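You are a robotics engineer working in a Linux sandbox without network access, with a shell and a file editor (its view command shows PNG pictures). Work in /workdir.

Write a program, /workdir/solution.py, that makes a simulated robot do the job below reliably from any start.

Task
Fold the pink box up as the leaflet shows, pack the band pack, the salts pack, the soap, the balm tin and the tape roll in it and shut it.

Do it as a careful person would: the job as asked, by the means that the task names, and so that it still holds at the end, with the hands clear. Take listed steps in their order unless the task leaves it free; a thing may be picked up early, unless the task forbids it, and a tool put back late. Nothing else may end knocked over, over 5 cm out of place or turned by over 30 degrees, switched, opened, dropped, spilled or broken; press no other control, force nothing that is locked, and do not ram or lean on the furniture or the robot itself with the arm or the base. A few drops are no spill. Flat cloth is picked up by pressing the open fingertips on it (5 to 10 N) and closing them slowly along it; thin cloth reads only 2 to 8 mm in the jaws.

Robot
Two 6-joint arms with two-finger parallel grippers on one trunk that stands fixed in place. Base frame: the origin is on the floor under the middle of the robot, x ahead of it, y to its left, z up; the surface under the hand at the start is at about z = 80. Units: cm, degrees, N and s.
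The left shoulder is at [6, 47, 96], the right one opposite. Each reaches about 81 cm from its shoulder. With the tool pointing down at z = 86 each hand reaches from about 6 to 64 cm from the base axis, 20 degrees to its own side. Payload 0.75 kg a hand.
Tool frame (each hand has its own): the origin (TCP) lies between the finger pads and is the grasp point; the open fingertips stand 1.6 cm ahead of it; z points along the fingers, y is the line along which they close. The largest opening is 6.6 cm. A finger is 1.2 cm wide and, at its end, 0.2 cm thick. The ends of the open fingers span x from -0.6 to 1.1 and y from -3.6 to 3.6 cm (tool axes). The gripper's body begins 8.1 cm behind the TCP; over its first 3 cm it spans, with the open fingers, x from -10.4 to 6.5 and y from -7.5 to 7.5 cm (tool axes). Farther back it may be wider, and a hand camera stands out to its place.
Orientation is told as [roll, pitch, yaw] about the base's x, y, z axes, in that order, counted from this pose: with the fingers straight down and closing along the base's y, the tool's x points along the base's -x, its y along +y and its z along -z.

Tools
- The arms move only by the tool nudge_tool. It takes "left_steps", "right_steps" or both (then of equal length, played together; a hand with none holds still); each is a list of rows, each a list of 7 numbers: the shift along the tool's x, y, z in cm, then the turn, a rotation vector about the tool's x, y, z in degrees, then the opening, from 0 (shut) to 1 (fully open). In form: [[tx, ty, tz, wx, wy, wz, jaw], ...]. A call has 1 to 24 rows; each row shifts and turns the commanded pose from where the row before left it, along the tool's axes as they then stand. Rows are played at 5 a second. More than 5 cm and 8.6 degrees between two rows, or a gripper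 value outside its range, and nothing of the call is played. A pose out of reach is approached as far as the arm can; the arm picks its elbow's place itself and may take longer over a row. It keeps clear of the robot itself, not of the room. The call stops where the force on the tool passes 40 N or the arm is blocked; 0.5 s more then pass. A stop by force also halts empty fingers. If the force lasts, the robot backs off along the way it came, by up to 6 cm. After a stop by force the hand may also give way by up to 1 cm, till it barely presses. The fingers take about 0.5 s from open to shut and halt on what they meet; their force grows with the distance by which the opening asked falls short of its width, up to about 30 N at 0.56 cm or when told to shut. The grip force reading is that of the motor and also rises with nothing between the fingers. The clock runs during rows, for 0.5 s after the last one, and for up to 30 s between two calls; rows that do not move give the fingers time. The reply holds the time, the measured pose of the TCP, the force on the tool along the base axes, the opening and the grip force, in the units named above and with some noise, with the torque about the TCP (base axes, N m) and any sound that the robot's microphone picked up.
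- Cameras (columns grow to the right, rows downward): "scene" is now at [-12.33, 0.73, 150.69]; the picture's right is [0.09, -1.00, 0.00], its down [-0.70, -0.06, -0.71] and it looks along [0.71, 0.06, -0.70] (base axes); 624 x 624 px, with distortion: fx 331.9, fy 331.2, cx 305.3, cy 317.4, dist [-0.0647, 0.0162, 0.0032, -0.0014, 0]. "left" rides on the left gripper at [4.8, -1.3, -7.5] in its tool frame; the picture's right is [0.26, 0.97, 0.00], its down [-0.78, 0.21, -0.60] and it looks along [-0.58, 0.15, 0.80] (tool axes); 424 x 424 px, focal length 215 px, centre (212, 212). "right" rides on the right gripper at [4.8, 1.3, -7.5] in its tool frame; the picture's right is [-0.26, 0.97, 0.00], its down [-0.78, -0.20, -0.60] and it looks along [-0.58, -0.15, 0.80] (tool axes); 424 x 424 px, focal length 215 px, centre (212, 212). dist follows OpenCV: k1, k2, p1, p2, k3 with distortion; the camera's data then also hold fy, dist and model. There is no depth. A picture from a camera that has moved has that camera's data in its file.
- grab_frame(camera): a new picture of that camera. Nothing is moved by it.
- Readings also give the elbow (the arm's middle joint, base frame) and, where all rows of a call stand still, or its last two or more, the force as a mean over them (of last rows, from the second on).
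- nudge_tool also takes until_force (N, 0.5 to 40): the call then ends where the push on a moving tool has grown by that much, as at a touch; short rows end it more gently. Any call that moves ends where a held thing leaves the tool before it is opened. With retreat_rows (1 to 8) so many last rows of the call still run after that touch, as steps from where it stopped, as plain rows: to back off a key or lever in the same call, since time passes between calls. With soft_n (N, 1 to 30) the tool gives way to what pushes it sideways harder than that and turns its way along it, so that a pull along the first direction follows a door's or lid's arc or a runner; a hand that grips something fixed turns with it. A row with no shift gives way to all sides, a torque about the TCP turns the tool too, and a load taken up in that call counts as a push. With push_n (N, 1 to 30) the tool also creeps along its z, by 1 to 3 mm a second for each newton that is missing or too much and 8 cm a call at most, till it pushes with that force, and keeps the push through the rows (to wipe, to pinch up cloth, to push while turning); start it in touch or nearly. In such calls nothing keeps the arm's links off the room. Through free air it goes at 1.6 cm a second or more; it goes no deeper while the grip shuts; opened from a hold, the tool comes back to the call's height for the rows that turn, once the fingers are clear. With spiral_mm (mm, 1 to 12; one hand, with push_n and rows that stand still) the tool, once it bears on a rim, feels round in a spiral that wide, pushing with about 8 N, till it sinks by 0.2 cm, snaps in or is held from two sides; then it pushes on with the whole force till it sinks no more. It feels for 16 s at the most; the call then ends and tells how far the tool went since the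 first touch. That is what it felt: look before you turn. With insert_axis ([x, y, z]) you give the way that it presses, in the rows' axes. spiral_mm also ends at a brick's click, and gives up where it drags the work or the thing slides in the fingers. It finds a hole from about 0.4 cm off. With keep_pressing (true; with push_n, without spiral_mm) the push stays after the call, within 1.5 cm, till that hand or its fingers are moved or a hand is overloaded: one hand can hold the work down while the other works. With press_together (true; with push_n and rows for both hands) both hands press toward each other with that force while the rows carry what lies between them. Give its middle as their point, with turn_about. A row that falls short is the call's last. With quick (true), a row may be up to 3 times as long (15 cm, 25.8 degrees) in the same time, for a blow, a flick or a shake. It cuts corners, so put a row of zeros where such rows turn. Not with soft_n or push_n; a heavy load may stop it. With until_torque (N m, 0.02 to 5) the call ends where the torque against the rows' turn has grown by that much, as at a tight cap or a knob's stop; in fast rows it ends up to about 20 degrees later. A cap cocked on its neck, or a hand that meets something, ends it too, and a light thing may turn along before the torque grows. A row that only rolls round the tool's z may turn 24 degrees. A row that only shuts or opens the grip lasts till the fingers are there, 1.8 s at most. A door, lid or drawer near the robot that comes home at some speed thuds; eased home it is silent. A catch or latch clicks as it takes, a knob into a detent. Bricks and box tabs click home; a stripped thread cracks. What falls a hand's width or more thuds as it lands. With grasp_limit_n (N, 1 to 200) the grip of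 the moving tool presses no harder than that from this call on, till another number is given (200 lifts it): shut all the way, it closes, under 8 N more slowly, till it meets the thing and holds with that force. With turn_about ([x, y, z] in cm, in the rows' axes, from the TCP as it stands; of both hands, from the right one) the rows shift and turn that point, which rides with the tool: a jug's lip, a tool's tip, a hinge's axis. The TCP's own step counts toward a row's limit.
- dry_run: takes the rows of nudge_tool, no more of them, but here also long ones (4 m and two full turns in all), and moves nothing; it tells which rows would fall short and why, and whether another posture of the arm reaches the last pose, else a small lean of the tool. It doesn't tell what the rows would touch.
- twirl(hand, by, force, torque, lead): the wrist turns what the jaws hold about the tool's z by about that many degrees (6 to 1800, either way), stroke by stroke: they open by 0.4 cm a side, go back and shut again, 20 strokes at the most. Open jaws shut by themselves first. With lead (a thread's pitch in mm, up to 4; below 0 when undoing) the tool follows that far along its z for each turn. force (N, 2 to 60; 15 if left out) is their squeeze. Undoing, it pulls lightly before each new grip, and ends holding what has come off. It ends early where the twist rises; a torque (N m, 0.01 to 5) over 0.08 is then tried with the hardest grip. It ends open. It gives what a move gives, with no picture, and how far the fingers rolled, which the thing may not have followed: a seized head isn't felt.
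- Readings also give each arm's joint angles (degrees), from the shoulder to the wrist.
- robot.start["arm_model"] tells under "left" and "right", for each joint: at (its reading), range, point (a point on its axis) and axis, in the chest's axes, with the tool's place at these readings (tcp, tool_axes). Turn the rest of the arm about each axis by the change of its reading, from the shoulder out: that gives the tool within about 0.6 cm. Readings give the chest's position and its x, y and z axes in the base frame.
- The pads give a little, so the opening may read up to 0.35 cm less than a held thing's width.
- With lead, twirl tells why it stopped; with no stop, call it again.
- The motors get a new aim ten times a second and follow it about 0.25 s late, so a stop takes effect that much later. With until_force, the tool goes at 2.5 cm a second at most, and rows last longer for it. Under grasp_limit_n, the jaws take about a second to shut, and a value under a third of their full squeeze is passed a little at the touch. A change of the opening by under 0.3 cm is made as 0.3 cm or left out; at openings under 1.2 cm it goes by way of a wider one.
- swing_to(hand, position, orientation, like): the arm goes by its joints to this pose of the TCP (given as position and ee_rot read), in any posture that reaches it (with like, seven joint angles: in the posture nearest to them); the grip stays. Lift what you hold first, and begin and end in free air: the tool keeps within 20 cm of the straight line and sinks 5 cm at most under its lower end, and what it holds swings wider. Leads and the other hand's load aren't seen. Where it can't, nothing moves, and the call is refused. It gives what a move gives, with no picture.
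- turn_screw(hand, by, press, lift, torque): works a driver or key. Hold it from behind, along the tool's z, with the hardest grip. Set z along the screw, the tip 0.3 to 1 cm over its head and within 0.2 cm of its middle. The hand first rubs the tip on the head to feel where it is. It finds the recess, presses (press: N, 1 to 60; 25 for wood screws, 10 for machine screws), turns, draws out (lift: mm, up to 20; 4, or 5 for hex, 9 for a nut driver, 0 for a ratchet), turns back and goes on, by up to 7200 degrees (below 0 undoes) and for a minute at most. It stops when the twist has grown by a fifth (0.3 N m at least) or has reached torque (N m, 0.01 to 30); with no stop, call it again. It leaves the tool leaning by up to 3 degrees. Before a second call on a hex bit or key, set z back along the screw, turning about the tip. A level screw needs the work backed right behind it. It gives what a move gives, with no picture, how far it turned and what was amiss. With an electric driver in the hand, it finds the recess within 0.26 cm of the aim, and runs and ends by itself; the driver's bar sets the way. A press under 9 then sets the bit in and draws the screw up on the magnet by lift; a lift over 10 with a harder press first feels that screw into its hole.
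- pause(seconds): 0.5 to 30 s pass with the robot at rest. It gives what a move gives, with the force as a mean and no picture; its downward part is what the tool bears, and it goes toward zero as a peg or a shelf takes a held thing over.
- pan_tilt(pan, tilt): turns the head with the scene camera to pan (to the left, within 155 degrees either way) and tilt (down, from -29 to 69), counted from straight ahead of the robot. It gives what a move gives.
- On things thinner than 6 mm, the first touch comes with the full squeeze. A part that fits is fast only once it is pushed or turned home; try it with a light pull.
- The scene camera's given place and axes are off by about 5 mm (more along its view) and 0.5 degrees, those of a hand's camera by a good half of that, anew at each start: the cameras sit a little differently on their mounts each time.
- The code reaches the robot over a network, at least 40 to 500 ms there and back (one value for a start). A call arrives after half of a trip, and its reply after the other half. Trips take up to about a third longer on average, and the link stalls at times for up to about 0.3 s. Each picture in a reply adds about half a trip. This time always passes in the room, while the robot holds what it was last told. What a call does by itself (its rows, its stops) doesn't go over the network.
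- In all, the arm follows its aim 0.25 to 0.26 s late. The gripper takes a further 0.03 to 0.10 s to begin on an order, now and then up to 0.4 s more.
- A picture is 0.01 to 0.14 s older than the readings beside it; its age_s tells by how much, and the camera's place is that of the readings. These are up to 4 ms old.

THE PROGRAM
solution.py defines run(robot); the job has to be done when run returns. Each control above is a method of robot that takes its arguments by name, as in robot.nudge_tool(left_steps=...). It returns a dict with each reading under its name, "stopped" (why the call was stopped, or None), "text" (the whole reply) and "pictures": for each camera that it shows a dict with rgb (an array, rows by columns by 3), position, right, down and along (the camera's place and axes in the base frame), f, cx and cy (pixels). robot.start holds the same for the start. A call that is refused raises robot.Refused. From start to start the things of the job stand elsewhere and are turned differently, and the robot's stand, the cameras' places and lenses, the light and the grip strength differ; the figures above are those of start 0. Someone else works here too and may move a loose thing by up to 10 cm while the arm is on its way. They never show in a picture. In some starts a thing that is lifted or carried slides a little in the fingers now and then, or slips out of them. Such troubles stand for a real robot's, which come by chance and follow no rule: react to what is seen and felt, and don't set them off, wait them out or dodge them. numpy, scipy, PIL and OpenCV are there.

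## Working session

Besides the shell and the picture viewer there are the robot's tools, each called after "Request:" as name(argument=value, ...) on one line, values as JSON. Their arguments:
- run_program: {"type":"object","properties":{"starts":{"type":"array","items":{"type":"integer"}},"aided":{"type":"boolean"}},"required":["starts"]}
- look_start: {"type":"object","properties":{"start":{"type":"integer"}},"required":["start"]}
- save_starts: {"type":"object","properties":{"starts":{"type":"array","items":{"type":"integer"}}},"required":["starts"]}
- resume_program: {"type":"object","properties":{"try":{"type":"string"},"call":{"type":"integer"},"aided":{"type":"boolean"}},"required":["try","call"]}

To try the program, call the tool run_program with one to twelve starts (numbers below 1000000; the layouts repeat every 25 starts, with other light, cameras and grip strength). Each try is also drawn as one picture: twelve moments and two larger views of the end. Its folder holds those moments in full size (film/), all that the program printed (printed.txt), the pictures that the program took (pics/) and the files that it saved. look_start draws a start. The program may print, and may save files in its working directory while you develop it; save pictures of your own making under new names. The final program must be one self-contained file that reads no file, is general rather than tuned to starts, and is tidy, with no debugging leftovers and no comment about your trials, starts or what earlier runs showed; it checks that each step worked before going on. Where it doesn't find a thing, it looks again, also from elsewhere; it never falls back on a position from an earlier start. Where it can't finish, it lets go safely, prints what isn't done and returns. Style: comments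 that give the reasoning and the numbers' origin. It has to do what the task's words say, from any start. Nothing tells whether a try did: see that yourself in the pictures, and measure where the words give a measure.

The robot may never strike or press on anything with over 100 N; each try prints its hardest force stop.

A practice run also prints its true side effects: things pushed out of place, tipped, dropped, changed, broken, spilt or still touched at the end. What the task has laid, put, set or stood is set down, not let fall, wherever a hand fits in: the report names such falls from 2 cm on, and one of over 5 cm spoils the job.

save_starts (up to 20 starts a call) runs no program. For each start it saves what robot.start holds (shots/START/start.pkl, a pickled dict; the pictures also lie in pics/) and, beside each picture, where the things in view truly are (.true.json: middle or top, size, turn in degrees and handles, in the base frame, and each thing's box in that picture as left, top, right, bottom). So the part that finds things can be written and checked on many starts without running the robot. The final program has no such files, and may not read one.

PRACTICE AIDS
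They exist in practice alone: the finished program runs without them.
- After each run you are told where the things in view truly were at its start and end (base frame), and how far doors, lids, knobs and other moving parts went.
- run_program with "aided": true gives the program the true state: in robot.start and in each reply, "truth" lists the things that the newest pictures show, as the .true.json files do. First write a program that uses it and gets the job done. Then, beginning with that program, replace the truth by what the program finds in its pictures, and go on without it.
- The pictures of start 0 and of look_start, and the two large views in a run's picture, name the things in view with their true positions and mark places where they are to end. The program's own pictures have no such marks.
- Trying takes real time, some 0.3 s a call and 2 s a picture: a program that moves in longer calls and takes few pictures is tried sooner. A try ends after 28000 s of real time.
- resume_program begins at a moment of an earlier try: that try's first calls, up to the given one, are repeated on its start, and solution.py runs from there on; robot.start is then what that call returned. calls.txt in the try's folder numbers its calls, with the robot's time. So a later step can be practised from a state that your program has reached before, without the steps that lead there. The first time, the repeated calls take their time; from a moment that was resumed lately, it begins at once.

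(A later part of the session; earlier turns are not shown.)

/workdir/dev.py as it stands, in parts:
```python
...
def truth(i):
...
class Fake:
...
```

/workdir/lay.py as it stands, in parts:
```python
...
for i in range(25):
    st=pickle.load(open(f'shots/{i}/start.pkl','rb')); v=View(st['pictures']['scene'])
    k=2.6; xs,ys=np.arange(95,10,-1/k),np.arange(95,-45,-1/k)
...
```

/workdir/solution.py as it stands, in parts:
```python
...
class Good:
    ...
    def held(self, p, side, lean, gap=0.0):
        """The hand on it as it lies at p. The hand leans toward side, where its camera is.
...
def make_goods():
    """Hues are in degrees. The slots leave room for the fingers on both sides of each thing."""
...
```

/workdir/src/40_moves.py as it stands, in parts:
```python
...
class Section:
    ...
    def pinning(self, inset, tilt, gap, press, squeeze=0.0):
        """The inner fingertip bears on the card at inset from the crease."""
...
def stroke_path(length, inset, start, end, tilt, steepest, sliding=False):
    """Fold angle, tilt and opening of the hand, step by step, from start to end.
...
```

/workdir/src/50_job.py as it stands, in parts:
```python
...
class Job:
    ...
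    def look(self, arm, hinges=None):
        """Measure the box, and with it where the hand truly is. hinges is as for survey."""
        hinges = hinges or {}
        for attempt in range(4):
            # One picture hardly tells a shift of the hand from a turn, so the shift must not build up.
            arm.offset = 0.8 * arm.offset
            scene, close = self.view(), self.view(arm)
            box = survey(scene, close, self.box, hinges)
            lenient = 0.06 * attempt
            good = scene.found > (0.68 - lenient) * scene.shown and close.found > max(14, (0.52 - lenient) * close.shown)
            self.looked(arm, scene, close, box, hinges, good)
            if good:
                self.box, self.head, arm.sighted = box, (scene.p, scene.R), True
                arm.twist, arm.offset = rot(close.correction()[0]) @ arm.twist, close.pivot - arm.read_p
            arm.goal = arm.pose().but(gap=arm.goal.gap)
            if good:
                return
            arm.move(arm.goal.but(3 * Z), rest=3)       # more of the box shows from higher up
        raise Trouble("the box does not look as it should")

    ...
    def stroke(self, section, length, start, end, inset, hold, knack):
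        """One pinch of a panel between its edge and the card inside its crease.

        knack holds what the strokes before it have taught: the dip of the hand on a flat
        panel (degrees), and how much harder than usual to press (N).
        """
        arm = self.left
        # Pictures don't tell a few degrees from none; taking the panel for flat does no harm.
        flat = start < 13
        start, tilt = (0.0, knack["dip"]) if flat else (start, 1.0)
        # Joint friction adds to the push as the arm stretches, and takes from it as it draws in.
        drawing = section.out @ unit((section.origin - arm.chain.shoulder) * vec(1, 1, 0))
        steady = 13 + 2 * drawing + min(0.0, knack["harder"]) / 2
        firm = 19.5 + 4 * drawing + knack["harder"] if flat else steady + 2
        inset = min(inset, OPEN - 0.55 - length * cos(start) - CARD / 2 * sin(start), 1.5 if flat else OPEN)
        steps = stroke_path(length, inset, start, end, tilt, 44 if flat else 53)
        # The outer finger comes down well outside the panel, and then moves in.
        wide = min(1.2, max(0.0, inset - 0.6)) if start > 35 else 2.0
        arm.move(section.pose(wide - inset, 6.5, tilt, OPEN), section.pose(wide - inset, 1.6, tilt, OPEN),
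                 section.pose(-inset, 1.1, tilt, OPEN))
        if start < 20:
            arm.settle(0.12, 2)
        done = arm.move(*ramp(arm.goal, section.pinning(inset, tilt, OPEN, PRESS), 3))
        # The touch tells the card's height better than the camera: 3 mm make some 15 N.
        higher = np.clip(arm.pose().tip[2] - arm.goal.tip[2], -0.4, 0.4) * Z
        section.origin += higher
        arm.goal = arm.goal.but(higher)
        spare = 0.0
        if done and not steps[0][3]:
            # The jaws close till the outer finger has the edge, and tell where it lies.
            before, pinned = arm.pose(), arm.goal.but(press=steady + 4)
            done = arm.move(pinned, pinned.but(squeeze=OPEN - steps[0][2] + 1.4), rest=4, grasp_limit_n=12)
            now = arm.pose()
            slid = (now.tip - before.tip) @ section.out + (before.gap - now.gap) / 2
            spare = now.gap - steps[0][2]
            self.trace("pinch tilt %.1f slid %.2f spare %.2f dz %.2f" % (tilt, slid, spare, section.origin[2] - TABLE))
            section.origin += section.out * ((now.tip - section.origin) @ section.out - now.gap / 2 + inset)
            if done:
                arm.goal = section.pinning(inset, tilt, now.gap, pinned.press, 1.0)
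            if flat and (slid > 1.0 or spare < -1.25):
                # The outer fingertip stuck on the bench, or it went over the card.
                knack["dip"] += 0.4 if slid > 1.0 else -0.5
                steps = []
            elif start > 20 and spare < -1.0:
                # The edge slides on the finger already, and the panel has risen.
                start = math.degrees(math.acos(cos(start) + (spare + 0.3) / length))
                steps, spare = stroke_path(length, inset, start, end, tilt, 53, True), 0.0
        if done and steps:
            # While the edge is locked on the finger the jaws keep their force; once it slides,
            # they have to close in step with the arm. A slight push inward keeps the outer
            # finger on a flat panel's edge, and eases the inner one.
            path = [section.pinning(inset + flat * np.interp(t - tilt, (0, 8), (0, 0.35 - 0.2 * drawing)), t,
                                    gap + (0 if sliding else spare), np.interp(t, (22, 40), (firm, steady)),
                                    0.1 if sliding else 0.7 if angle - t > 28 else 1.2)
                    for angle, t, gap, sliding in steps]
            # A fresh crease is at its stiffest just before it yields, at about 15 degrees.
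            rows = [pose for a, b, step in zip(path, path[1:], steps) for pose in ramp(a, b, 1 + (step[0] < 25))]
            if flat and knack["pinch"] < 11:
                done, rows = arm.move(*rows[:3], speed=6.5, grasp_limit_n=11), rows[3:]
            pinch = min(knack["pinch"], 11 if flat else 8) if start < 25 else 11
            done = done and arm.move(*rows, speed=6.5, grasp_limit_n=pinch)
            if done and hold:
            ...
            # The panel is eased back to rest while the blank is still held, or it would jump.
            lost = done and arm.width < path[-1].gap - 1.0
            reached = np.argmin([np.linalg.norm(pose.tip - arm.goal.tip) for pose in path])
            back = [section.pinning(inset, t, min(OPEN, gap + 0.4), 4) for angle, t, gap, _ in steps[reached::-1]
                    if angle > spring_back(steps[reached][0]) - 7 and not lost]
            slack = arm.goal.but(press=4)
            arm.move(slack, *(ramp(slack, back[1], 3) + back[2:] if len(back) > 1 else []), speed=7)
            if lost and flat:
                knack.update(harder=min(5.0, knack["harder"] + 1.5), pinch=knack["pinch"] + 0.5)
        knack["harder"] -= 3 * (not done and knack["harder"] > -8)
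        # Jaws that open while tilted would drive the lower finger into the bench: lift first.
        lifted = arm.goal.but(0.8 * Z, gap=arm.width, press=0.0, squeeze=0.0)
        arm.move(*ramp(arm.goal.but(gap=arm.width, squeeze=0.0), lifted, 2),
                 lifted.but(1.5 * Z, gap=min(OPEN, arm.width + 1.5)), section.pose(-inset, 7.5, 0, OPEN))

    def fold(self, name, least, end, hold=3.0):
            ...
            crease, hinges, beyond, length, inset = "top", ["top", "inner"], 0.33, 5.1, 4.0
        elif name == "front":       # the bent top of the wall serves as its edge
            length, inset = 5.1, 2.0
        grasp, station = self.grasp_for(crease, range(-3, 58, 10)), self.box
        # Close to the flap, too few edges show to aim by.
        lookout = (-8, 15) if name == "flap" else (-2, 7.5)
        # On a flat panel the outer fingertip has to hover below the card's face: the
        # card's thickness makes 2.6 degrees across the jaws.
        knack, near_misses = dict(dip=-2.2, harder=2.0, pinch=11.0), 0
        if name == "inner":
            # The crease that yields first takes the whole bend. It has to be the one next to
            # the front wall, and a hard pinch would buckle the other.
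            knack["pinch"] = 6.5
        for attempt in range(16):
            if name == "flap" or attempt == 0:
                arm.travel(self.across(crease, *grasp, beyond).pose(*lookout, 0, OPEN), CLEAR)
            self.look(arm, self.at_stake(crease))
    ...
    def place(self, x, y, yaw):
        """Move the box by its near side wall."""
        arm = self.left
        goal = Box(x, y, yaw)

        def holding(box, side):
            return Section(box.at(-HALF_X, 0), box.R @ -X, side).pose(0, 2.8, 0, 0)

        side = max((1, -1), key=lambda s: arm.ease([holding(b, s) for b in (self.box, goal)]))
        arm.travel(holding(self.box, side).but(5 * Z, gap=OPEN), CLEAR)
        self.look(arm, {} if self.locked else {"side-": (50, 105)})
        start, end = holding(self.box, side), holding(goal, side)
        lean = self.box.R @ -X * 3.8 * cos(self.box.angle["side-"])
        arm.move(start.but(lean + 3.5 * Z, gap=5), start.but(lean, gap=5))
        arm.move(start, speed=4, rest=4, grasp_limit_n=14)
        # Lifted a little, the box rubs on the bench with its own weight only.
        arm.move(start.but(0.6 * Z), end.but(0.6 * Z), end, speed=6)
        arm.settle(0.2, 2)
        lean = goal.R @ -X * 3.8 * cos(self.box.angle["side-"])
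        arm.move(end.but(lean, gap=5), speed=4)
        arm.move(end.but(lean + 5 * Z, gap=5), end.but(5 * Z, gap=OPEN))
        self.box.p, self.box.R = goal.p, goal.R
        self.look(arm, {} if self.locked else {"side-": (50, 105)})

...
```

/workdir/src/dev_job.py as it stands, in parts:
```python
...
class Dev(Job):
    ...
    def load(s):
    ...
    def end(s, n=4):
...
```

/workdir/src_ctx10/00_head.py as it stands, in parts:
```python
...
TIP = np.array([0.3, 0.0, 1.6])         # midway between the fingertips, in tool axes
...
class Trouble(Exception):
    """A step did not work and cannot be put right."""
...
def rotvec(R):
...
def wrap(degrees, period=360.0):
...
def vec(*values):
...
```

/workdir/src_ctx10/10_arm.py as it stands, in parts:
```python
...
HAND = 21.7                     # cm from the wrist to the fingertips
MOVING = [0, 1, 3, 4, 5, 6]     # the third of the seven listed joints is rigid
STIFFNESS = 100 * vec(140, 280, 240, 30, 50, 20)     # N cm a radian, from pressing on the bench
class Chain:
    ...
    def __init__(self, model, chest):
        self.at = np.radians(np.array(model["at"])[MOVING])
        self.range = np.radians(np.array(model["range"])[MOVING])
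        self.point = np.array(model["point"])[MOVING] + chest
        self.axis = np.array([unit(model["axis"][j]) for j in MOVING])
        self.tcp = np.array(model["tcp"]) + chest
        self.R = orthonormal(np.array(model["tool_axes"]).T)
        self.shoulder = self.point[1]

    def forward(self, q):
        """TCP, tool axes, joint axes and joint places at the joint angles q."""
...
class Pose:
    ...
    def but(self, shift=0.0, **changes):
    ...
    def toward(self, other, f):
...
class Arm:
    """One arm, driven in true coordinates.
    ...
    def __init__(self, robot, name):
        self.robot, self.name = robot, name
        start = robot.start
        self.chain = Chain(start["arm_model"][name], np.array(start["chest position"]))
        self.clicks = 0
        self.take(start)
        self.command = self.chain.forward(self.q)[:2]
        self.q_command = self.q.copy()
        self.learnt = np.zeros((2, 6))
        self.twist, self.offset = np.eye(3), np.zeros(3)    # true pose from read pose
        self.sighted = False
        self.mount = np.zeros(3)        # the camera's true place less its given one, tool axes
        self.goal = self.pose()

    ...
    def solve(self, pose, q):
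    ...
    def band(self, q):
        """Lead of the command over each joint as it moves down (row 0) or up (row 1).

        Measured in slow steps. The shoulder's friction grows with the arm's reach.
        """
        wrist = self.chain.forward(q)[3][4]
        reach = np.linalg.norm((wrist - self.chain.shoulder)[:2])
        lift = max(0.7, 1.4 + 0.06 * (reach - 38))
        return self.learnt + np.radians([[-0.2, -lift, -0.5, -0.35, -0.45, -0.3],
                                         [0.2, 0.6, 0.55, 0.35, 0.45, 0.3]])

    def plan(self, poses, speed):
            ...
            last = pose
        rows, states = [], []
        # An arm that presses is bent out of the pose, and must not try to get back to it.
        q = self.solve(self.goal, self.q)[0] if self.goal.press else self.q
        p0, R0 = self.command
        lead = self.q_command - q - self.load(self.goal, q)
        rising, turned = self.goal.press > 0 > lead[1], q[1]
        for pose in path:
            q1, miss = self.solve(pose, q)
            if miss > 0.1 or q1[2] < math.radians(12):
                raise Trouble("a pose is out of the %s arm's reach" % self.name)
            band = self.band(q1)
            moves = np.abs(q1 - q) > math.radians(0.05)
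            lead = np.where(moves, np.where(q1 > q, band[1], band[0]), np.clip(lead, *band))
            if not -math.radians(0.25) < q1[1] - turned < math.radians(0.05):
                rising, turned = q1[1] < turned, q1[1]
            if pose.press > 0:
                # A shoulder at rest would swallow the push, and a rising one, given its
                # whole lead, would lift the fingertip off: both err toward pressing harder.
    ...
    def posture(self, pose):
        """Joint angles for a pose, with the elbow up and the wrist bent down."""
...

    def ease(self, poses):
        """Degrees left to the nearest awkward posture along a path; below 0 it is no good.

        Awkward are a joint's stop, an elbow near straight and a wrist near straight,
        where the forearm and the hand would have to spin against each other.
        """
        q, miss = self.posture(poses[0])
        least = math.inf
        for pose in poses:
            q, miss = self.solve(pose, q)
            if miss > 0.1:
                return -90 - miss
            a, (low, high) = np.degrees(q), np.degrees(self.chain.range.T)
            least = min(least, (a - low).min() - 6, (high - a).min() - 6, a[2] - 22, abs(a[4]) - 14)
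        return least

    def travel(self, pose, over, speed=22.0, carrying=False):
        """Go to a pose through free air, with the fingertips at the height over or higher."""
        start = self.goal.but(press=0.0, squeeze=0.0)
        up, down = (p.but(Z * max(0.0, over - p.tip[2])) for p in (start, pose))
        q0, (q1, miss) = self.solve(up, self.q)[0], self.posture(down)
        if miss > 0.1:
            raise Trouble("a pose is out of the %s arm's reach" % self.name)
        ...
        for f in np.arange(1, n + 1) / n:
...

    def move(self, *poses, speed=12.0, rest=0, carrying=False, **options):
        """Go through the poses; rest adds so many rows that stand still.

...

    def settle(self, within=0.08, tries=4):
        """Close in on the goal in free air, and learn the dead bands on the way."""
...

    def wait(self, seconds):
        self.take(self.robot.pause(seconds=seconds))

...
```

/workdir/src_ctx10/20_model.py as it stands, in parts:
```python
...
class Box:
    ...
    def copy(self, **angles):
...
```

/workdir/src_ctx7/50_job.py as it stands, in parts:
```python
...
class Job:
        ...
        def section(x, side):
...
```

```bash
cd /workdir && grep -v '^ *$' runs/077_start106/printed.txt | tail -32 | cut -c1-190; grep -v '^ *$' runs/077_start108/printed.txt | sed -n '/saved packed/,$p' | cut -c1-200 | head -30
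```

```text
   seen salts pack [ 28.77 -19.26  80.1 ] -11 err [-0.1 -0.2 -0.3] w6.6/6.6 gf 0.1 F [-8  4 -3] [40.7, 20.8] top=95
   seen soap [ 27.54 -26.4   80.4 ] -5 err [-0.1 -0.2 -0.3] w6.6/6.6 gf 0.1 F [-8  4 -3] [40.7, 20.8] top=95
   seen balm tin [ 39.2  -16.94  80.31] 2 err [-0.1 -0.2 -0.3] w6.6/6.6 gf 0.1 F [-8  4 -3] [40.7, 20.8] top=95
   seen tape roll [ 37.86 -25.41  80.29] -25 err [-0.1 -0.2 -0.3] w6.6/6.6 gf 0.1 F [-8  4 -3] [40.7, 20.8] top=95
   found band pack [ 30.37 -10.67  80.13] -5 m0.05 side -186 lean 0 err [0.1 0.1 0.1] w6.3/6.6 gf 0.2 F [2 1 5] [40.7, 20.8] top=95 inner=84
   around err [-0.1  0.1 -0.1] w5.8/5.8 gf 0.1 F [-6 -9  0] [40.7, 20.8] top=95 inner=84
   gripped err [-0.3  0.4  0. ] w3.9/0.0 gf 6.6 F [-1 -2  4] [40.7, 20.8] top=95 inner=84
   down err [0.3 0.6 0.4] w3.9/0.0 gf 5.9 F [ 2  3 11] [40.7, 20.8] top=95 inner=84
Trying to pack the goods: a pose is out of the right arm's reach.
 File "solution.py", line 1874, in run
    try: script(J)
         ~~~~~~^^^
  File "solution.py", line 1885, in script
    if not J.persist(*step):
           ~~~~~~~~~^^^^^^^
  File "solution.py", line 1779, in persist
    self.let_go()
    ~~~~~~~~~~~^^
  File "solution.py", line 1727, in let_go
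    self.right.travel(PARKED, TABLE + 14)
    ~~~~~~~~~~~~~~~~~^^^^^^^^^^^^^^^^^^^^
  File "solution.py", line 268, in travel
    if not self.move(*path, speed=speed, carrying=carrying):
           ~~~~~~~~~^^^^^^^^^^^^^^^^^^^^^^^^^^^^^^^^^^^^^^^
  File "solution.py", line 1822, in mv
    r = _m(*p, **k)
  File "solution.py", line 277, in move
    rows, states = self.plan(poses, speed)
                   ~~~~~~~~~^^^^^^^^^^^^^^
  File "solution.py", line 201, in plan
    raise Trouble("a pose is out of the %s arm's reach" % self.name)
<run_path>.Trouble: a pose is out of the right arm's reach
== saved packed call 729 t 1250.9
look 732 l s260/282 h77/80 box [41.2 20.8] -1.0 ([ 0.1 -0. ]) flap=73 | ERR 
look 735 r s264/283 h132/159 box [41.2 20.7] -0.9 ([ 0.1 -0.1])  | ERR top=-8
look 742 l s205/226 h81/83 box [41.1 21.3] -1.7 ([ 0.  -0.1])  | ERR top=-8
   flap held err [ 0.2 -0.2  0.2] w1.7/0.0 gf 0.0 F [ 6  1 -6] [41.1, 21.4] top=93
   back up err [-0.  0. -1.] w0.3/0.0 gf 12.5 F [-7 10 -2] [40.7, 21.4] flap=65 top=93 lid=64
BADLOOK 754 l s179/235 h38/84 box [40.6 21.4] -1.9 ([-0.1 -0.1]) back=26 | ERR top=-8 flap=10 lid=-30
look 757 l s185/234 h56/98 box [40.6 21.4] -2.0 ([-0.1 -0.1]) back=26 | ERR top=-8 flap=10 back=20 inner=8
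   over err [ 0.   0.3 -1.1] w6.6/6.6 gf 0.4 F [-9  7 -1] [40.6, 21.4] inner=87 top=93 lid=104 wing-=122 wing+=111 backE-=140
   tucked err [-0.3  0.3 -0.9] w3.1/3.1 gf 0.2 F [-6  6  3] [40.4, 20.2] flap=95 top=93 inner=87 lid=127 wing-=114 backE-=167
   down err [ 0.2 -0.1  0.3] w5.5/5.5 gf 0.1 F [10 -9 -2] [40.4, 20.2] top=93 inner=87 backE-=97 back=13
   pressed err [-0.1  0.2 -0.8] w5.5/5.5 gf 0.0 F [ 2 -2  8] [40.4, 20.2] top=93 inner=87 backE-=97 back=13
look 774 l s217/286 h85/123 box [40.3 20.8] 1.6 ([-0.1  0.6]) flap=73 lid=68 back=20 | ERR top=-7 inner=9
Trying to shut the lid: the lid does not stay down.
look 780 l s216/284 h52/84 box [40.5 20.5] 3.1 ([0.1 0.3]) flap=68 | ERR back=7
look 783 r s229/267 h116/170 box [40.5 20.3] 2.4 ([0.1 0.1])  | ERR top=-7 inner=9
look 790 l s192/229 h65/66 box [40.5 21.1] 0.8 ([ 0.1 -0.1])  | ERR inner=9 top=-7
   flap held err [-0.1  0.1 -0.8] w1.7/0.0 gf 0.1 F [-1 -1  2] [40.4, 21.2] flap=73 inner=87 top=93 lid=71 backE-=97
   back up err [-0.1 -0.  -0.9] w0.3/0.0 gf 14.3 F [-9 11 -4] [40.0, 22.1] flap=54 inner=87 top=93 lid=75
BADLOOK 802 l s185/244 h27/93 box [40.1 22.7] -0.4 ([ 0.1 -0.1]) back=38 | ERR top=-7 inner=9 flap=11 lid=-51
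BADLOOK 805 l s182/246 h55/129 box [40.1 22.7] -0.5 ([ 0.1 -0.1]) back=40 | ERR top=-8 inner=9 flap=11 lid=-51
look 808 l s185/247 h72/160 box [40.1 22.7] -0.5 ([ 0.1 -0.1]) back=38 | ERR top=-8 inner=8 flap=11 back=33
   over err [-0. -0. -1.] w6.6/6.6 gf 0.0 F [-8  6 -1] [40.0, 22.8] top=93 inner=87 flap=73 lid=71
   tucked err [-0.2  0.2 -1.1] w3.1/3.1 gf 0.0 F [-10  14   1] [40.0, 22.8] top=93 inner=87 back=10
   down err [ 0.4 -0.1  0.4] w5.5/5.5 gf 0.0 F [ 8 -9 -2] [40.0, 22.8] top=93 inner=87 back=9
   pressed err [-0.1  0.2 -1.2] w5.5/5.5 gf 0.0 F [ 2 -2  5] [40.0, 22.8] top=93 inner=87 back=9
look 825 l s257/294 h110/150 box [39.9 22.6] -0.4 ([-0.1 -0.2]) flap=91 lid=56 back=22 | ERR top=-8 flap=19 inner=8 lid=-15
Trying to shut the lid: the lid does not stay down.
look 831 l s249/291 h47/51 box [40.  22.7] -0.4 ([ 0.  -0.1]) flap=91 | ERR flap=19 lid=-15 back=13
look 834 r s252/294 h106/180 box [39.9 22.6] -0.4 ([-0.1 -0.2])  | ERR top=-8 inner=8 flap=18
```

```bash
cd /workdir && cat dev.py | head -50; cat src/dbg.py; python3 - <<'E'
import pickle
s=pickle.load(open('/workdir/shots/0/start.pkl','rb'))
m=s['arm_model']['left']
for k in m: print(k,m[k])
E
```

```text
# offline helpers
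import glob,pickle,json,sys
exec(compile(''.join(open(f).read() for f in sorted(glob.glob('/workdir/src/[0-5]*.py'))),'/workdir/solution.py','exec'))
exec(open('/workdir/src/dbg.py').read())
def truth(i):
    t={}
    for c in ('scene','left','right'):
        t.update({d['name']:d for d in json.load(open(f'/workdir/shots/{i}/pics/000_{c}.true.json'))['things']})
    return t
class Fake:
    def __init__(s,start): s.start=start
def tile(ims,n,path='/workdir/v/a.png'):
    H=max(i.shape[0] for i in ims);W=max(i.shape[1] for i in ims)
    ims=[np.pad(i,((0,H-i.shape[0]),(0,W-i.shape[1]),(0,0))) for i in ims]
    while len(ims)%n: ims.append(ims[0]*0)
    cv2.imwrite(path,np.vstack([np.hstack(ims[i:i+n]) for i in range(0,len(ims),n)]))
import pickle, time
np.set_printoptions(precision=2, suppress=True, linewidth=220)
def draw(view, box, k=1.5, text=''):
    im = cv2.resize(view.rgb[..., ::-1].copy(), None, fx=k, fy=k, interpolation=cv2.INTER_CUBIC)
    if box is not None:
        e = Edges(view, box)
        if len(e.uv):
            v, known = e.response(np.array([-1., 0, 1]))
            for uv, c, val, kn in zip(e.uv, e.crease, v.max(1), known[:, 1]):
                col = (128, 128, 128) if not kn else (0, 0, 255) if val < .3 else (255, 100, 0) if c else (0, 200, 0)
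                cv2.circle(im, tuple(int(round(x * 8)) for x in (uv + .5) * k - .5), 12, col, -1, cv2.LINE_AA, 3)
    for i, t in enumerate(text.split('\n')):
        cv2.putText(im, t, (3, 14 + 15 * i), 0, .45, (0, 0, 0), 3); cv2.putText(im, t, (3, 14 + 15 * i), 0, .45, (0, 255, 255), 1)
    return im
TRUE = {'left side': 'side-', 'right side': 'side+', 'left front ear': 'front ear-', 'right front ear': 'front ear+', 'left back ear': 'back ear-', 'right back ear': 'back ear+',
        'front wall': 'front', 'wall top': 'top', 'inner wall': 'inner', 'back wall': 'back', 'lid': 'lid', 'lid flap': 'flap', 'left lid wing': 'wing-', 'right lid wing': 'wing+'}
def true_angles(reply):
    return {TRUE[d['name'][9:]]: d['now'] for d in reply.get('truth', []) if d['name'][9:] in TRUE and d['name'].startswith('pink box')}
def true_box(reply):
    for d in reply.get('truth', []):
        if d['name'] == 'pink box': return d['centre'], d['yaw'], d['tilt']
def brief(a, least=1.5): return ' '.join('%s=%.0f' % (k.replace(' ear', 'E'), v) for k, v in a.items() if abs(v) >= least)
at [49.27, 0.24, 0.0, 81.14, -0.07, 99.23, 49.14]
range [[-175.0, 175.0], [-104.0, 70.0], [0.0, 0.0], [2.0, 178.0], [-175.0, 175.0], [-105.0, 126.0], [-175.0, 175.0]]
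point [[6.0, 47.0, -4.81], [6.0, 47.0, 0.0], [6.0, 47.0, 0.0], [9.97, 42.39, 29.97], [22.87, 27.41, 32.97], [29.32, 19.91, 34.47], [29.26, 20.01, 24.0]]
axis [[0.0, 0.0, -1.0], [0.7578, 0.6525, 0.0], [0.0, 0.0, 0.0], [0.7578, 0.6525, 0.0], [-0.6452, 0.7492, -0.1498], [0.7576, 0.6527, 0.0012], [0.006, -0.0088, 0.9999]]
slides [False, False, False, False, False, False, False]
tcp [29.21, 20.09, 14.5]
tool_axes [[-1.0, 0.0011, 0.0052], [0.0012, 1.0, 0.0088], [-0.0052, 0.0088, -0.9999]]
```

```bash
cd /workdir && cp -r src src_ctx11 && python3 - <<'E'
import re
p='src/10_arm.py'; s=open(p).read()
s=s.replace('''        self.learnt = np.zeros((2, 6))
''','''        self.learnt = np.zeros((2, 6))
        self.adrift = True              # the robot's own command is not known exactly
''')
s=s.replace('''        lift = max(0.7, 1.4 + 0.06 * (reach - 38))
        return self.learnt + np.radians([[-0.2, -lift, -0.5, -0.35, -0.45, -0.3],
                                         [0.2, 0.6, 0.55, 0.35, 0.45, 0.3]])''','''        lift = max(0.5, 1.15 + 0.06 * (reach - 38))
        return self.learnt + np.radians([[-0.2, -lift, -0.55, -0.25, -0.3, -0.3],
                                         [0.25, 1.15, 0.45, 0.35, 0.35, 0.3]])''')
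s=s.replace('''    def ease(self, poses):''','''    def ease(self, poses, elbow=22):''').replace("a[2] - 22, abs","a[2] - elbow, abs")
s=s.replace('''        Awkward are a joint's stop, an elbow near straight and a wrist near straight,
        where the forearm and the hand would have to spin against each other.''','''        Awkward are a joint's stop, an elbow near straight (it then reads 11) and a wrist
        near straight, where the forearm and the hand would have to spin against each other.''')
old=s[s.index("    def travel(self"):s.index("    def move(self")]
new='''    def raised(self, pose, height):
        """The pose lifted to a height, and drawn toward the shoulder if the arm is too short."""
        pose = pose.but(Z * max(0.0, height - pose.tip[2]))
        wrist = pose.tip - self.offset - HAND * (self.twist.T @ pose.R)[:, 2] - self.chain.shoulder
        out = np.linalg.norm(wrist[:2])
        short = out - math.sqrt(STRETCH ** 2 - wrist[2] ** 2)
        return pose.but(-max(0.0, short) / out * wrist * vec(1, 1, 0))

    def travel(self, pose, over, speed=22.0, carrying=False):
        """Go to a pose through free air, with the fingertips at the height over or higher."""
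        start = self.goal.but(press=0.0, squeeze=0.0)
        up, down = (self.raised(p, over) if over > p.tip[2] + 0.2 else p for p in (start, pose))
        path = [] if up is start else [up]
        if self.adrift and self.move(up, speed=speed, carrying=carrying):
            self.find_command()
            path = []
        q0, (q1, miss) = self.solve(up, self.q)[0], self.posture(down)
        if miss > 0.1:
            raise Trouble("a pose is out of the %s arm's reach" % self.name)
        # The joints are blended, so that the hand rolls the way its stops allow.
        n = 1 + int(np.abs(q1 - q0).max() / math.radians(20))
        for f in np.arange(1, n) / n:
            R = self.twist @ self.chain.forward(q0 + f * (q1 - q0))[1]
            path.append(self.raised(up.toward(down, f).but(R=R), over))
        path += [down] if down is pose else [down, pose]
        if not self.move(*path, speed=speed, carrying=carrying):
            raise Trouble("the %s arm was stopped on its way" % self.name)

    def find_command(self):
        """After a stop, the robot's command lies somewhere within the dead bands.

        Each joint is turned to and fro, which lifts the hand by about 3 cm. What it
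        trails by both ways, beyond its band, is the error of the command as reckoned here.
        """
        goal, errors = self.goal, []
        there = vec(1.2, -3.5, 2.2, 1.6, 1.8, 1.6)
        p, R = self.chain.forward(self.solve(goal, self.q)[0] + np.radians(there))[:2]
        R = self.twist @ R
        self.adrift = False
        for pose, way in ((goal.but(tip=p + self.offset + R @ TIP, R=R), there), (goal, -there)):
            self.move(pose, speed=8)
            band = self.band(self.q)
            errors.append(self.q_command - self.q - np.where(way > 0, band[1], band[0]))
        self.q_command = self.q_command - np.mean(errors, axis=0)
        self.command = self.chain.forward(self.q_command)[:2]
        self.errors = errors

'''
s=s.replace(old,new)
s=s.replace('''                self.q_command = self.q.copy()
                self.command = self.chain.forward(self.q)[:2]
                self.goal = self.pose()''','''                self.q_command, self.adrift = self.q.copy(), True
                self.command = self.chain.forward(self.q)[:2]
                self.goal = self.pose()''')
old=s[s.index("    def settle(self"):s.index("    def wait(self")]
new='''    def settle(self, within=0.08, tries=4, free=True):
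        """Close in on the goal, and learn the dead bands on the way.

        A hand that may not be free would take a touch for friction, so it learns nothing for good.
        """
        known = self.learnt.copy()
        for _ in range(tries):
            now = self.pose()
            angle = np.linalg.norm(rotvec(self.goal.R @ now.R.T))
            if np.linalg.norm(now.tip - self.goal.tip) + 3 * angle < within + 0.02:
                break
            before = self.q
            wanted = self.solve(self.goal, before)[0] - before
            self.move(self.goal)
            band, lead = self.band(self.q), self.q_command - self.q
            for j in np.flatnonzero(np.abs(wanted) > math.radians(0.05)):
                side = int(wanted[j] > 0)
                self.learnt[side, j] += 0.7 * np.clip(lead[j] - band[side, j], -0.01, 0.01)
        if not free:
            self.learnt = known

'''
s=s.replace(old,new)
s=s.replace('''        path = [] if up is start else [up]
''','''        path = [] if up is start else [up]
        self.learnt = 0.8 * self.learnt         # part of what was learnt holds in one posture only
''')
s=s.replace('''MOVING = [0, 1''','''STRETCH = 60.0                  # cm from the shoulder to the wrist, with the elbow just bent
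MOVING = [0, 1''')
open(p,'w').write(s)

p='src/50_job.py'; s=open(p).read()
s=s.replace('''        hinges = hinges or {}
        for attempt''','''        hinges = hinges or {}
        if arm.adrift:
            arm.find_command()
        for attempt''')
s=s.replace('''        arm.move(start.but(0.6 * Z), end.but(0.6 * Z), end, speed=6)
        arm.settle(0.2, 2)''','''        arm.move(start.but(0.6 * Z), end.but(0.6 * Z), end, speed=6)
        arm.settle(0.3, 1, free=False)''')
s=s.replace('''        spare = 0.0
        if done and not steps[0][3]:''','''        spare = slid = 0.0
        if done and not steps[0][3]:''')
s=s.replace('''            if flat and (slid > 1.0 or spare < -1.25):
                # The outer fingertip stuck on the bench, or it went over the card.
                knack["dip"] += 0.4 if slid > 1.0 else -0.5
                steps = []''','''            if flat and spare + max(0.0, slid) < -1.0:
                # The outer fingertip went over the card.
                knack["dip"] -= 0.8
                steps = []''')
s=s.replace('''            # they have to close in step with the arm. A slight push inward keeps the outer
            # finger on a flat panel's edge, and eases the inner one.
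            path = [section.pinning(inset + flat * np.interp(t - tilt, (0, 8), (0, 0.35 - 0.2 * drawing)), t,
                                    gap + (0 if sliding else spare), np.interp(t, (22, 40), (firm, steady)),
''','''            # they have to close in step with the arm.
            path = [section.pinning(inset, t, gap + (0 if sliding else spare), np.interp(t, (22, 40), (firm, steady)),
''')
s=s.replace('''                knack.update(harder=min(5.0, knack["harder"] + 1.5), pinch=knack["pinch"] + 0.5)''','''                # If the inner finger slid, the outer one had stuck on the bench; if not, it was too high.
                knack.update(dip=knack["dip"] + np.interp(slid, (0.5, 1.2), (-0.7, 0.5)),
                             harder=min(3.0, knack["harder"] + 1.0), pinch=knack["pinch"] + 0.5)''')
s=s.replace("dict(dip=-2.2, harder=2.0, pinch=11.0)","dict(dip=-2.6, harder=1.0, pinch=11.0)")
open(p,'w').write(s)
E
grep -n "pinch tilt" runs/077_start104/printed.txt | head -30 | cut -c1-70 | awk '{printf "%s/%s/%s ", $4,$6,$8}'; echo; grep -h "pinch tilt -" runs/077_start10[268]/printed.txt | awk '{printf "%s/%s/%s ", $3,$5,$7}'
```

```text
-2.2/0.21/-0.61 -2.2/0.34/-0.68 -2.2/0.23/-0.61 -2.2/0.25/-0.52 -2.2/0.21/-0.45 -2.2/0.22/-0.61 -2.2/0.25/-0.61 -2.2/0.17/-0.38 -2.2/0.19/-0.52 -2.2/0.16/-0.45 -2.2/0.18/-0.45 -2.2/0.24/-0.61 -2.2/0.12/-0.48 -2.2/0.16/-0.61 -2.2/0.38/-0.75 -2.2/0.27/-0.71 -2.2/0.17/-0.48 -2.2/0.22/-0.45 -2.2/0.19/-0.52 -2.2/0.21/-0.45 1.0/0.41/-0.72 1.0/0.56/-1.27 -2.2/0.03/0.18 -2.2/0.09/0.18 -2.2/0.08/0.21 -2.2/0.09/-0.02 -2.2/0.05/0.05 -2.2/0.02/-0.02 -2.2/0.19/-0.02 -2.2/0.17/0.01 
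-2.2/0.16/-0.36 -2.2/0.19/-0.45 -2.2/0.25/-0.51 -2.2/0.16/0.03 -2.2/0.25/-0.06 -2.2/0.03/-0.18 -2.2/-0.01/0.03 -2.2/-0.02/-0.24 -2.2/0.01/-0.18 -2.2/0.15/-0.18 -2.2/0.02/0.33 -2.2/0.24/-0.05 -2.2/0.20/0.01 -2.2/0.75/0.26 -2.2/0.96/-0.01 -2.2/0.65/0.32 -2.2/0.38/0.35 -2.2/0.30/0.41 -2.2/0.54/0.50 -2.2/0.22/-0.50 -2.2/0.30/-0.44 -2.2/0.29/-0.44 -2.2/0.28/-0.29 -2.2/0.31/-0.56 -2.2/0.23/-0.48 -2.2/0.14/-0.45 -2.2/0.04/0.05 -2.2/0.14/0.05 -2.2/0.19/-0.05 -2.2/0.16/-0.11 -2.2/0.01/-0.17 -2.2/0.04/0.02 -2.2/-0.01/0.08 -2.2/0.19/0.66 -2.2/0.30/0.54 -2.2/0.18/0.63 -2.2/0.02/0.88 -2.2/0.21/0.26 -2.2/0.26/0.76 -2.2/0.46/0.02 -2.2/0.08/0.29 -2.2/0.28/-0.51 -2.2/0.09/-0.26 -2.2/0.13/-0.41 -2.2/0.18/-0.17 -2.2/0.17/0.06 -2.2/0.25/-0.09 -2.2/0.01/0.09 -2.2/0.13/0.20 -2.2/0.00/0.12 -2.2/0.13/0.75 -2.2/0.25/0.43 -2.2/-0.02/0.73 -2.2/0.02/0.12 -2.2/0.43/-1.08 
```

```bash
cd /workdir && python3 - <<'E'
p='src/10_arm.py'; s=open(p).read()
s=s.replace('''STRETCH = 60.0                  # cm from the shoulder to the wrist, with the elbow just bent
''','')
s=s.replace('''        self.shoulder = self.point[1]
''','''        self.shoulder, elbow, wrist = self.point[[1, 2, 4]]
        self.length = np.linalg.norm(elbow - self.shoulder) + np.linalg.norm(wrist - elbow)
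        self.wrist = (wrist - self.tcp) @ self.R        # in tool axes
''')
old=s[s.index("    def raised(self"):s.index("    def travel(self")]
new='''    def in_reach(self, pose, margin):
        """The pose, drawn toward the shoulder by up to 4 cm if the arm is too short for it."""
        wrist = (pose.tip - pose.R @ TIP - self.offset + self.twist.T @ pose.R @ self.chain.wrist
                 - self.chain.shoulder)
        out = np.linalg.norm(wrist[:2])
        short = out - math.sqrt((self.chain.length - margin) ** 2 - wrist[2] ** 2)
        return pose.but(-np.clip(short, 0, 4) / out * wrist * vec(1, 1, 0))

'''
s=s.replace(old,new)
s=s.replace("(self.raised(p, over) if over > p.tip[2] + 0.2 else p for p in (start, pose))","(self.in_reach(p.but(Z * (over - p.tip[2])), 0.6) if over > p.tip[2] + 0.2 else p\n                    for p in (start, pose))")
s=s.replace("self.raised(up.toward(down, f).but(R=R), over)","self.in_reach(up.toward(down, f).but(R=R), 0.6)")
s=s.replace('''            q1, miss = self.solve(pose, q)
            if miss > 0.1 or q1[2] < math.radians(12):
                raise''','''            q1, miss = self.solve(self.in_reach(pose, 0.15), q)
            if miss > 0.5:
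                raise''')
s=s.replace('''            self.move(pose, speed=8)
            band = self.band(self.q)''','''            if not self.move(pose, speed=8):
                return
            band = self.band(self.q)''')
s=s.replace("which lifts the hand by about 3 cm","which lifts the hand by about 2 cm")
open(p,'w').write(s)

p='src/50_job.py'; s=open(p).read()
s=s.replace('''        steps = stroke_path(length, inset, start, end, tilt, 44 if flat else 53)
''','''        steps = stroke_path(length, inset, start, end, tilt, 44 if flat else 53)
        section.origin -= section.out * flat * knack["inward"]
''')
s=s.replace('''                             harder=min(3.0, knack["harder"] + 1.0), pinch=knack["pinch"] + 0.5)''','''                             inward=np.clip(knack["inward"] - spare - 0.15, 0, 0.5),
                             harder=min(3.0, knack["harder"] + 1.0), pinch=knack["pinch"] + 0.5)''')
s=s.replace("dict(dip=-2.6, harder=1.0, pinch=11.0)","dict(dip=-2.6, inward=0.0, harder=1.0, pinch=11.0)")
s=s.replace('''        knack holds what the strokes before it have taught: the dip of the hand on a flat
        panel (degrees), and how much harder than usual to press (N).''','''        knack holds what the strokes before it have taught: the dip of the hand on a flat
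        panel (degrees), how much farther inward than usual to set it (cm), how much harder
        to press, and how hard to pinch (N).''')
open(p,'w').write(s)
E
cat > t_reach.py <<'E'
exec(open('dev.py').read())
rng=np.random.default_rng(0)
def way(arm,good,steepest,also=None,elbow=34):
    home = arm.chain.shoulder - good.p
    side = math.degrees(math.atan2(home[1], home[0]))
    if not good.round: side += wrap(good.yaw - side, 180)
    for lean in range(0, steepest + 1, 5):
        for s in (side, side + 180)[:2 if lean == 0 else 1]:
            poses = [good.held(good.p, s, lean)] + ([good.held(*also, lean)] if also else [])
            if all(arm.ease([pose.but(3 * Z), pose],elbow) > 0 for pose in poses): return lean
    return None
for i in range(25):
    st=pickle.load(open(f'shots/{i}/start.pkl','rb')); T=truth(i); F=Fake(st); L,R=Arm(F,'left'),Arm(F,'right')
    b=T['pink box']['centre']; by=max(22,b[1]-9.5); out=[]
    for g in make_goods():
        t=T.get(g.name)
        if not t: out.append('?'); continue
        g.p=vec(*t['centre'][:2],80.4); g.yaw=t['yaw']
        l=way(L,g,50); r=way(R,g,50)
        out.append('(%.0f,%.0f,%.0f)L%s R%s'%(*g.p[:2],g.yaw,l,r) if l is None or l>30 else 'L%d'%l)
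    print(i,'box',np.round(b[:2]),' '.join(out).replace('None','-'))
E
python3 t_reach.py
```

```text
0 box [44. 25.] L15 L5 L0 (40,-14,-87)L35 R0 L25
1 box [47. 27.] L5 L0 L0 L20 L10
2 box [45. 24.] (54,-4,-87)L50 R25 L25 L10 (50,-14,-90)L- R0 (42,-14,-90)L35 R0
3 box [44. 36.] L5 L0 L0 L20 L5
4 box [51. 28.] L30 L10 L0 (49,-9,-90)L35 R0 L20
5 box [41. 27.] L20 L5 L0 (40,-14,-90)L35 R0 L25
6 box [40. 20.] (30,-12,-6)L35 R0 (29,-19,-13)L- R0 (28,-26,-7)L- R0 (39,-17,-9)L40 R0 (38,-25,-9)L- R0
7 box [57. 33.] L20 L0 L0 L25 L15
8 box [45. 22.] (39,-19,179)L- R0 (40,-12,172)L- R0 L20 L25 L5
9 box [45. 28.] L0 L0 (29,-13,1)L- R0 L5 L25
10 box [49. 11.] (47,-16,-87)L- R0 (40,-16,-94)L50 R0 L30 (44,-26,-90)L- R0 (35,-26,-90)L- R0
11 box [42. 20.] L30 L20 L10 (40,-19,-90)L50 R0 (32,-19,-90)L35 R0
12 box [38. 16.] (43,-15,-88)L- R0 (36,-15,-95)L35 R0 L25 (40,-25,-91)L- R0 (31,-25,-91)L- R0
13 box [41. 32.] L20 L0 L0 L30 L20
14 box [48. 23.] (52,-6,-87)L50 R20 L30 L10 (49,-16,-90)L- R0 (40,-15,-90)L35 R0
15 box [45. 36.] L15 L0 L0 L25 L10
16 box [50. 24.] L30 L15 L0 (45,-14,-90)L40 R0 L30
17 box [44. 21.] (48,-9,-89)L45 R0 L30 L15 (44,-19,-92)L- R0 (36,-18,-92)L40 R0
18 box [45. 18.] (34,-13,10)L- R0 (35,-20,3)L- R0 (36,-27,9)L- R0 (44,-15,7)L45 R0 (45,-24,7)L- R0
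19 box [45. 25.] L20 L5 L0 (40,-14,-90)L35 R0 L25
20 box [50. 35.] L20 L0 L0 L25 L10
21 box [50. 26.] (54,-4,-87)L50 R25 L25 L10 (50,-14,-90)L- R0 (42,-14,-90)L35 R0
22 box [40. 24.] L20 L5 L0 (39,-14,-92)L35 R0 L20
23 box [41. 20.] (39,-28,-176)L- R0 (39,-20,177)L- R0 (39,-13,-177)L- R0 (29,-24,-179)L- R0 L25
24 box [52. 17.] (48,-9,-87)L45 R0 L30 L15 (45,-19,-90)L- R0 (36,-19,-90)L45 R0
```

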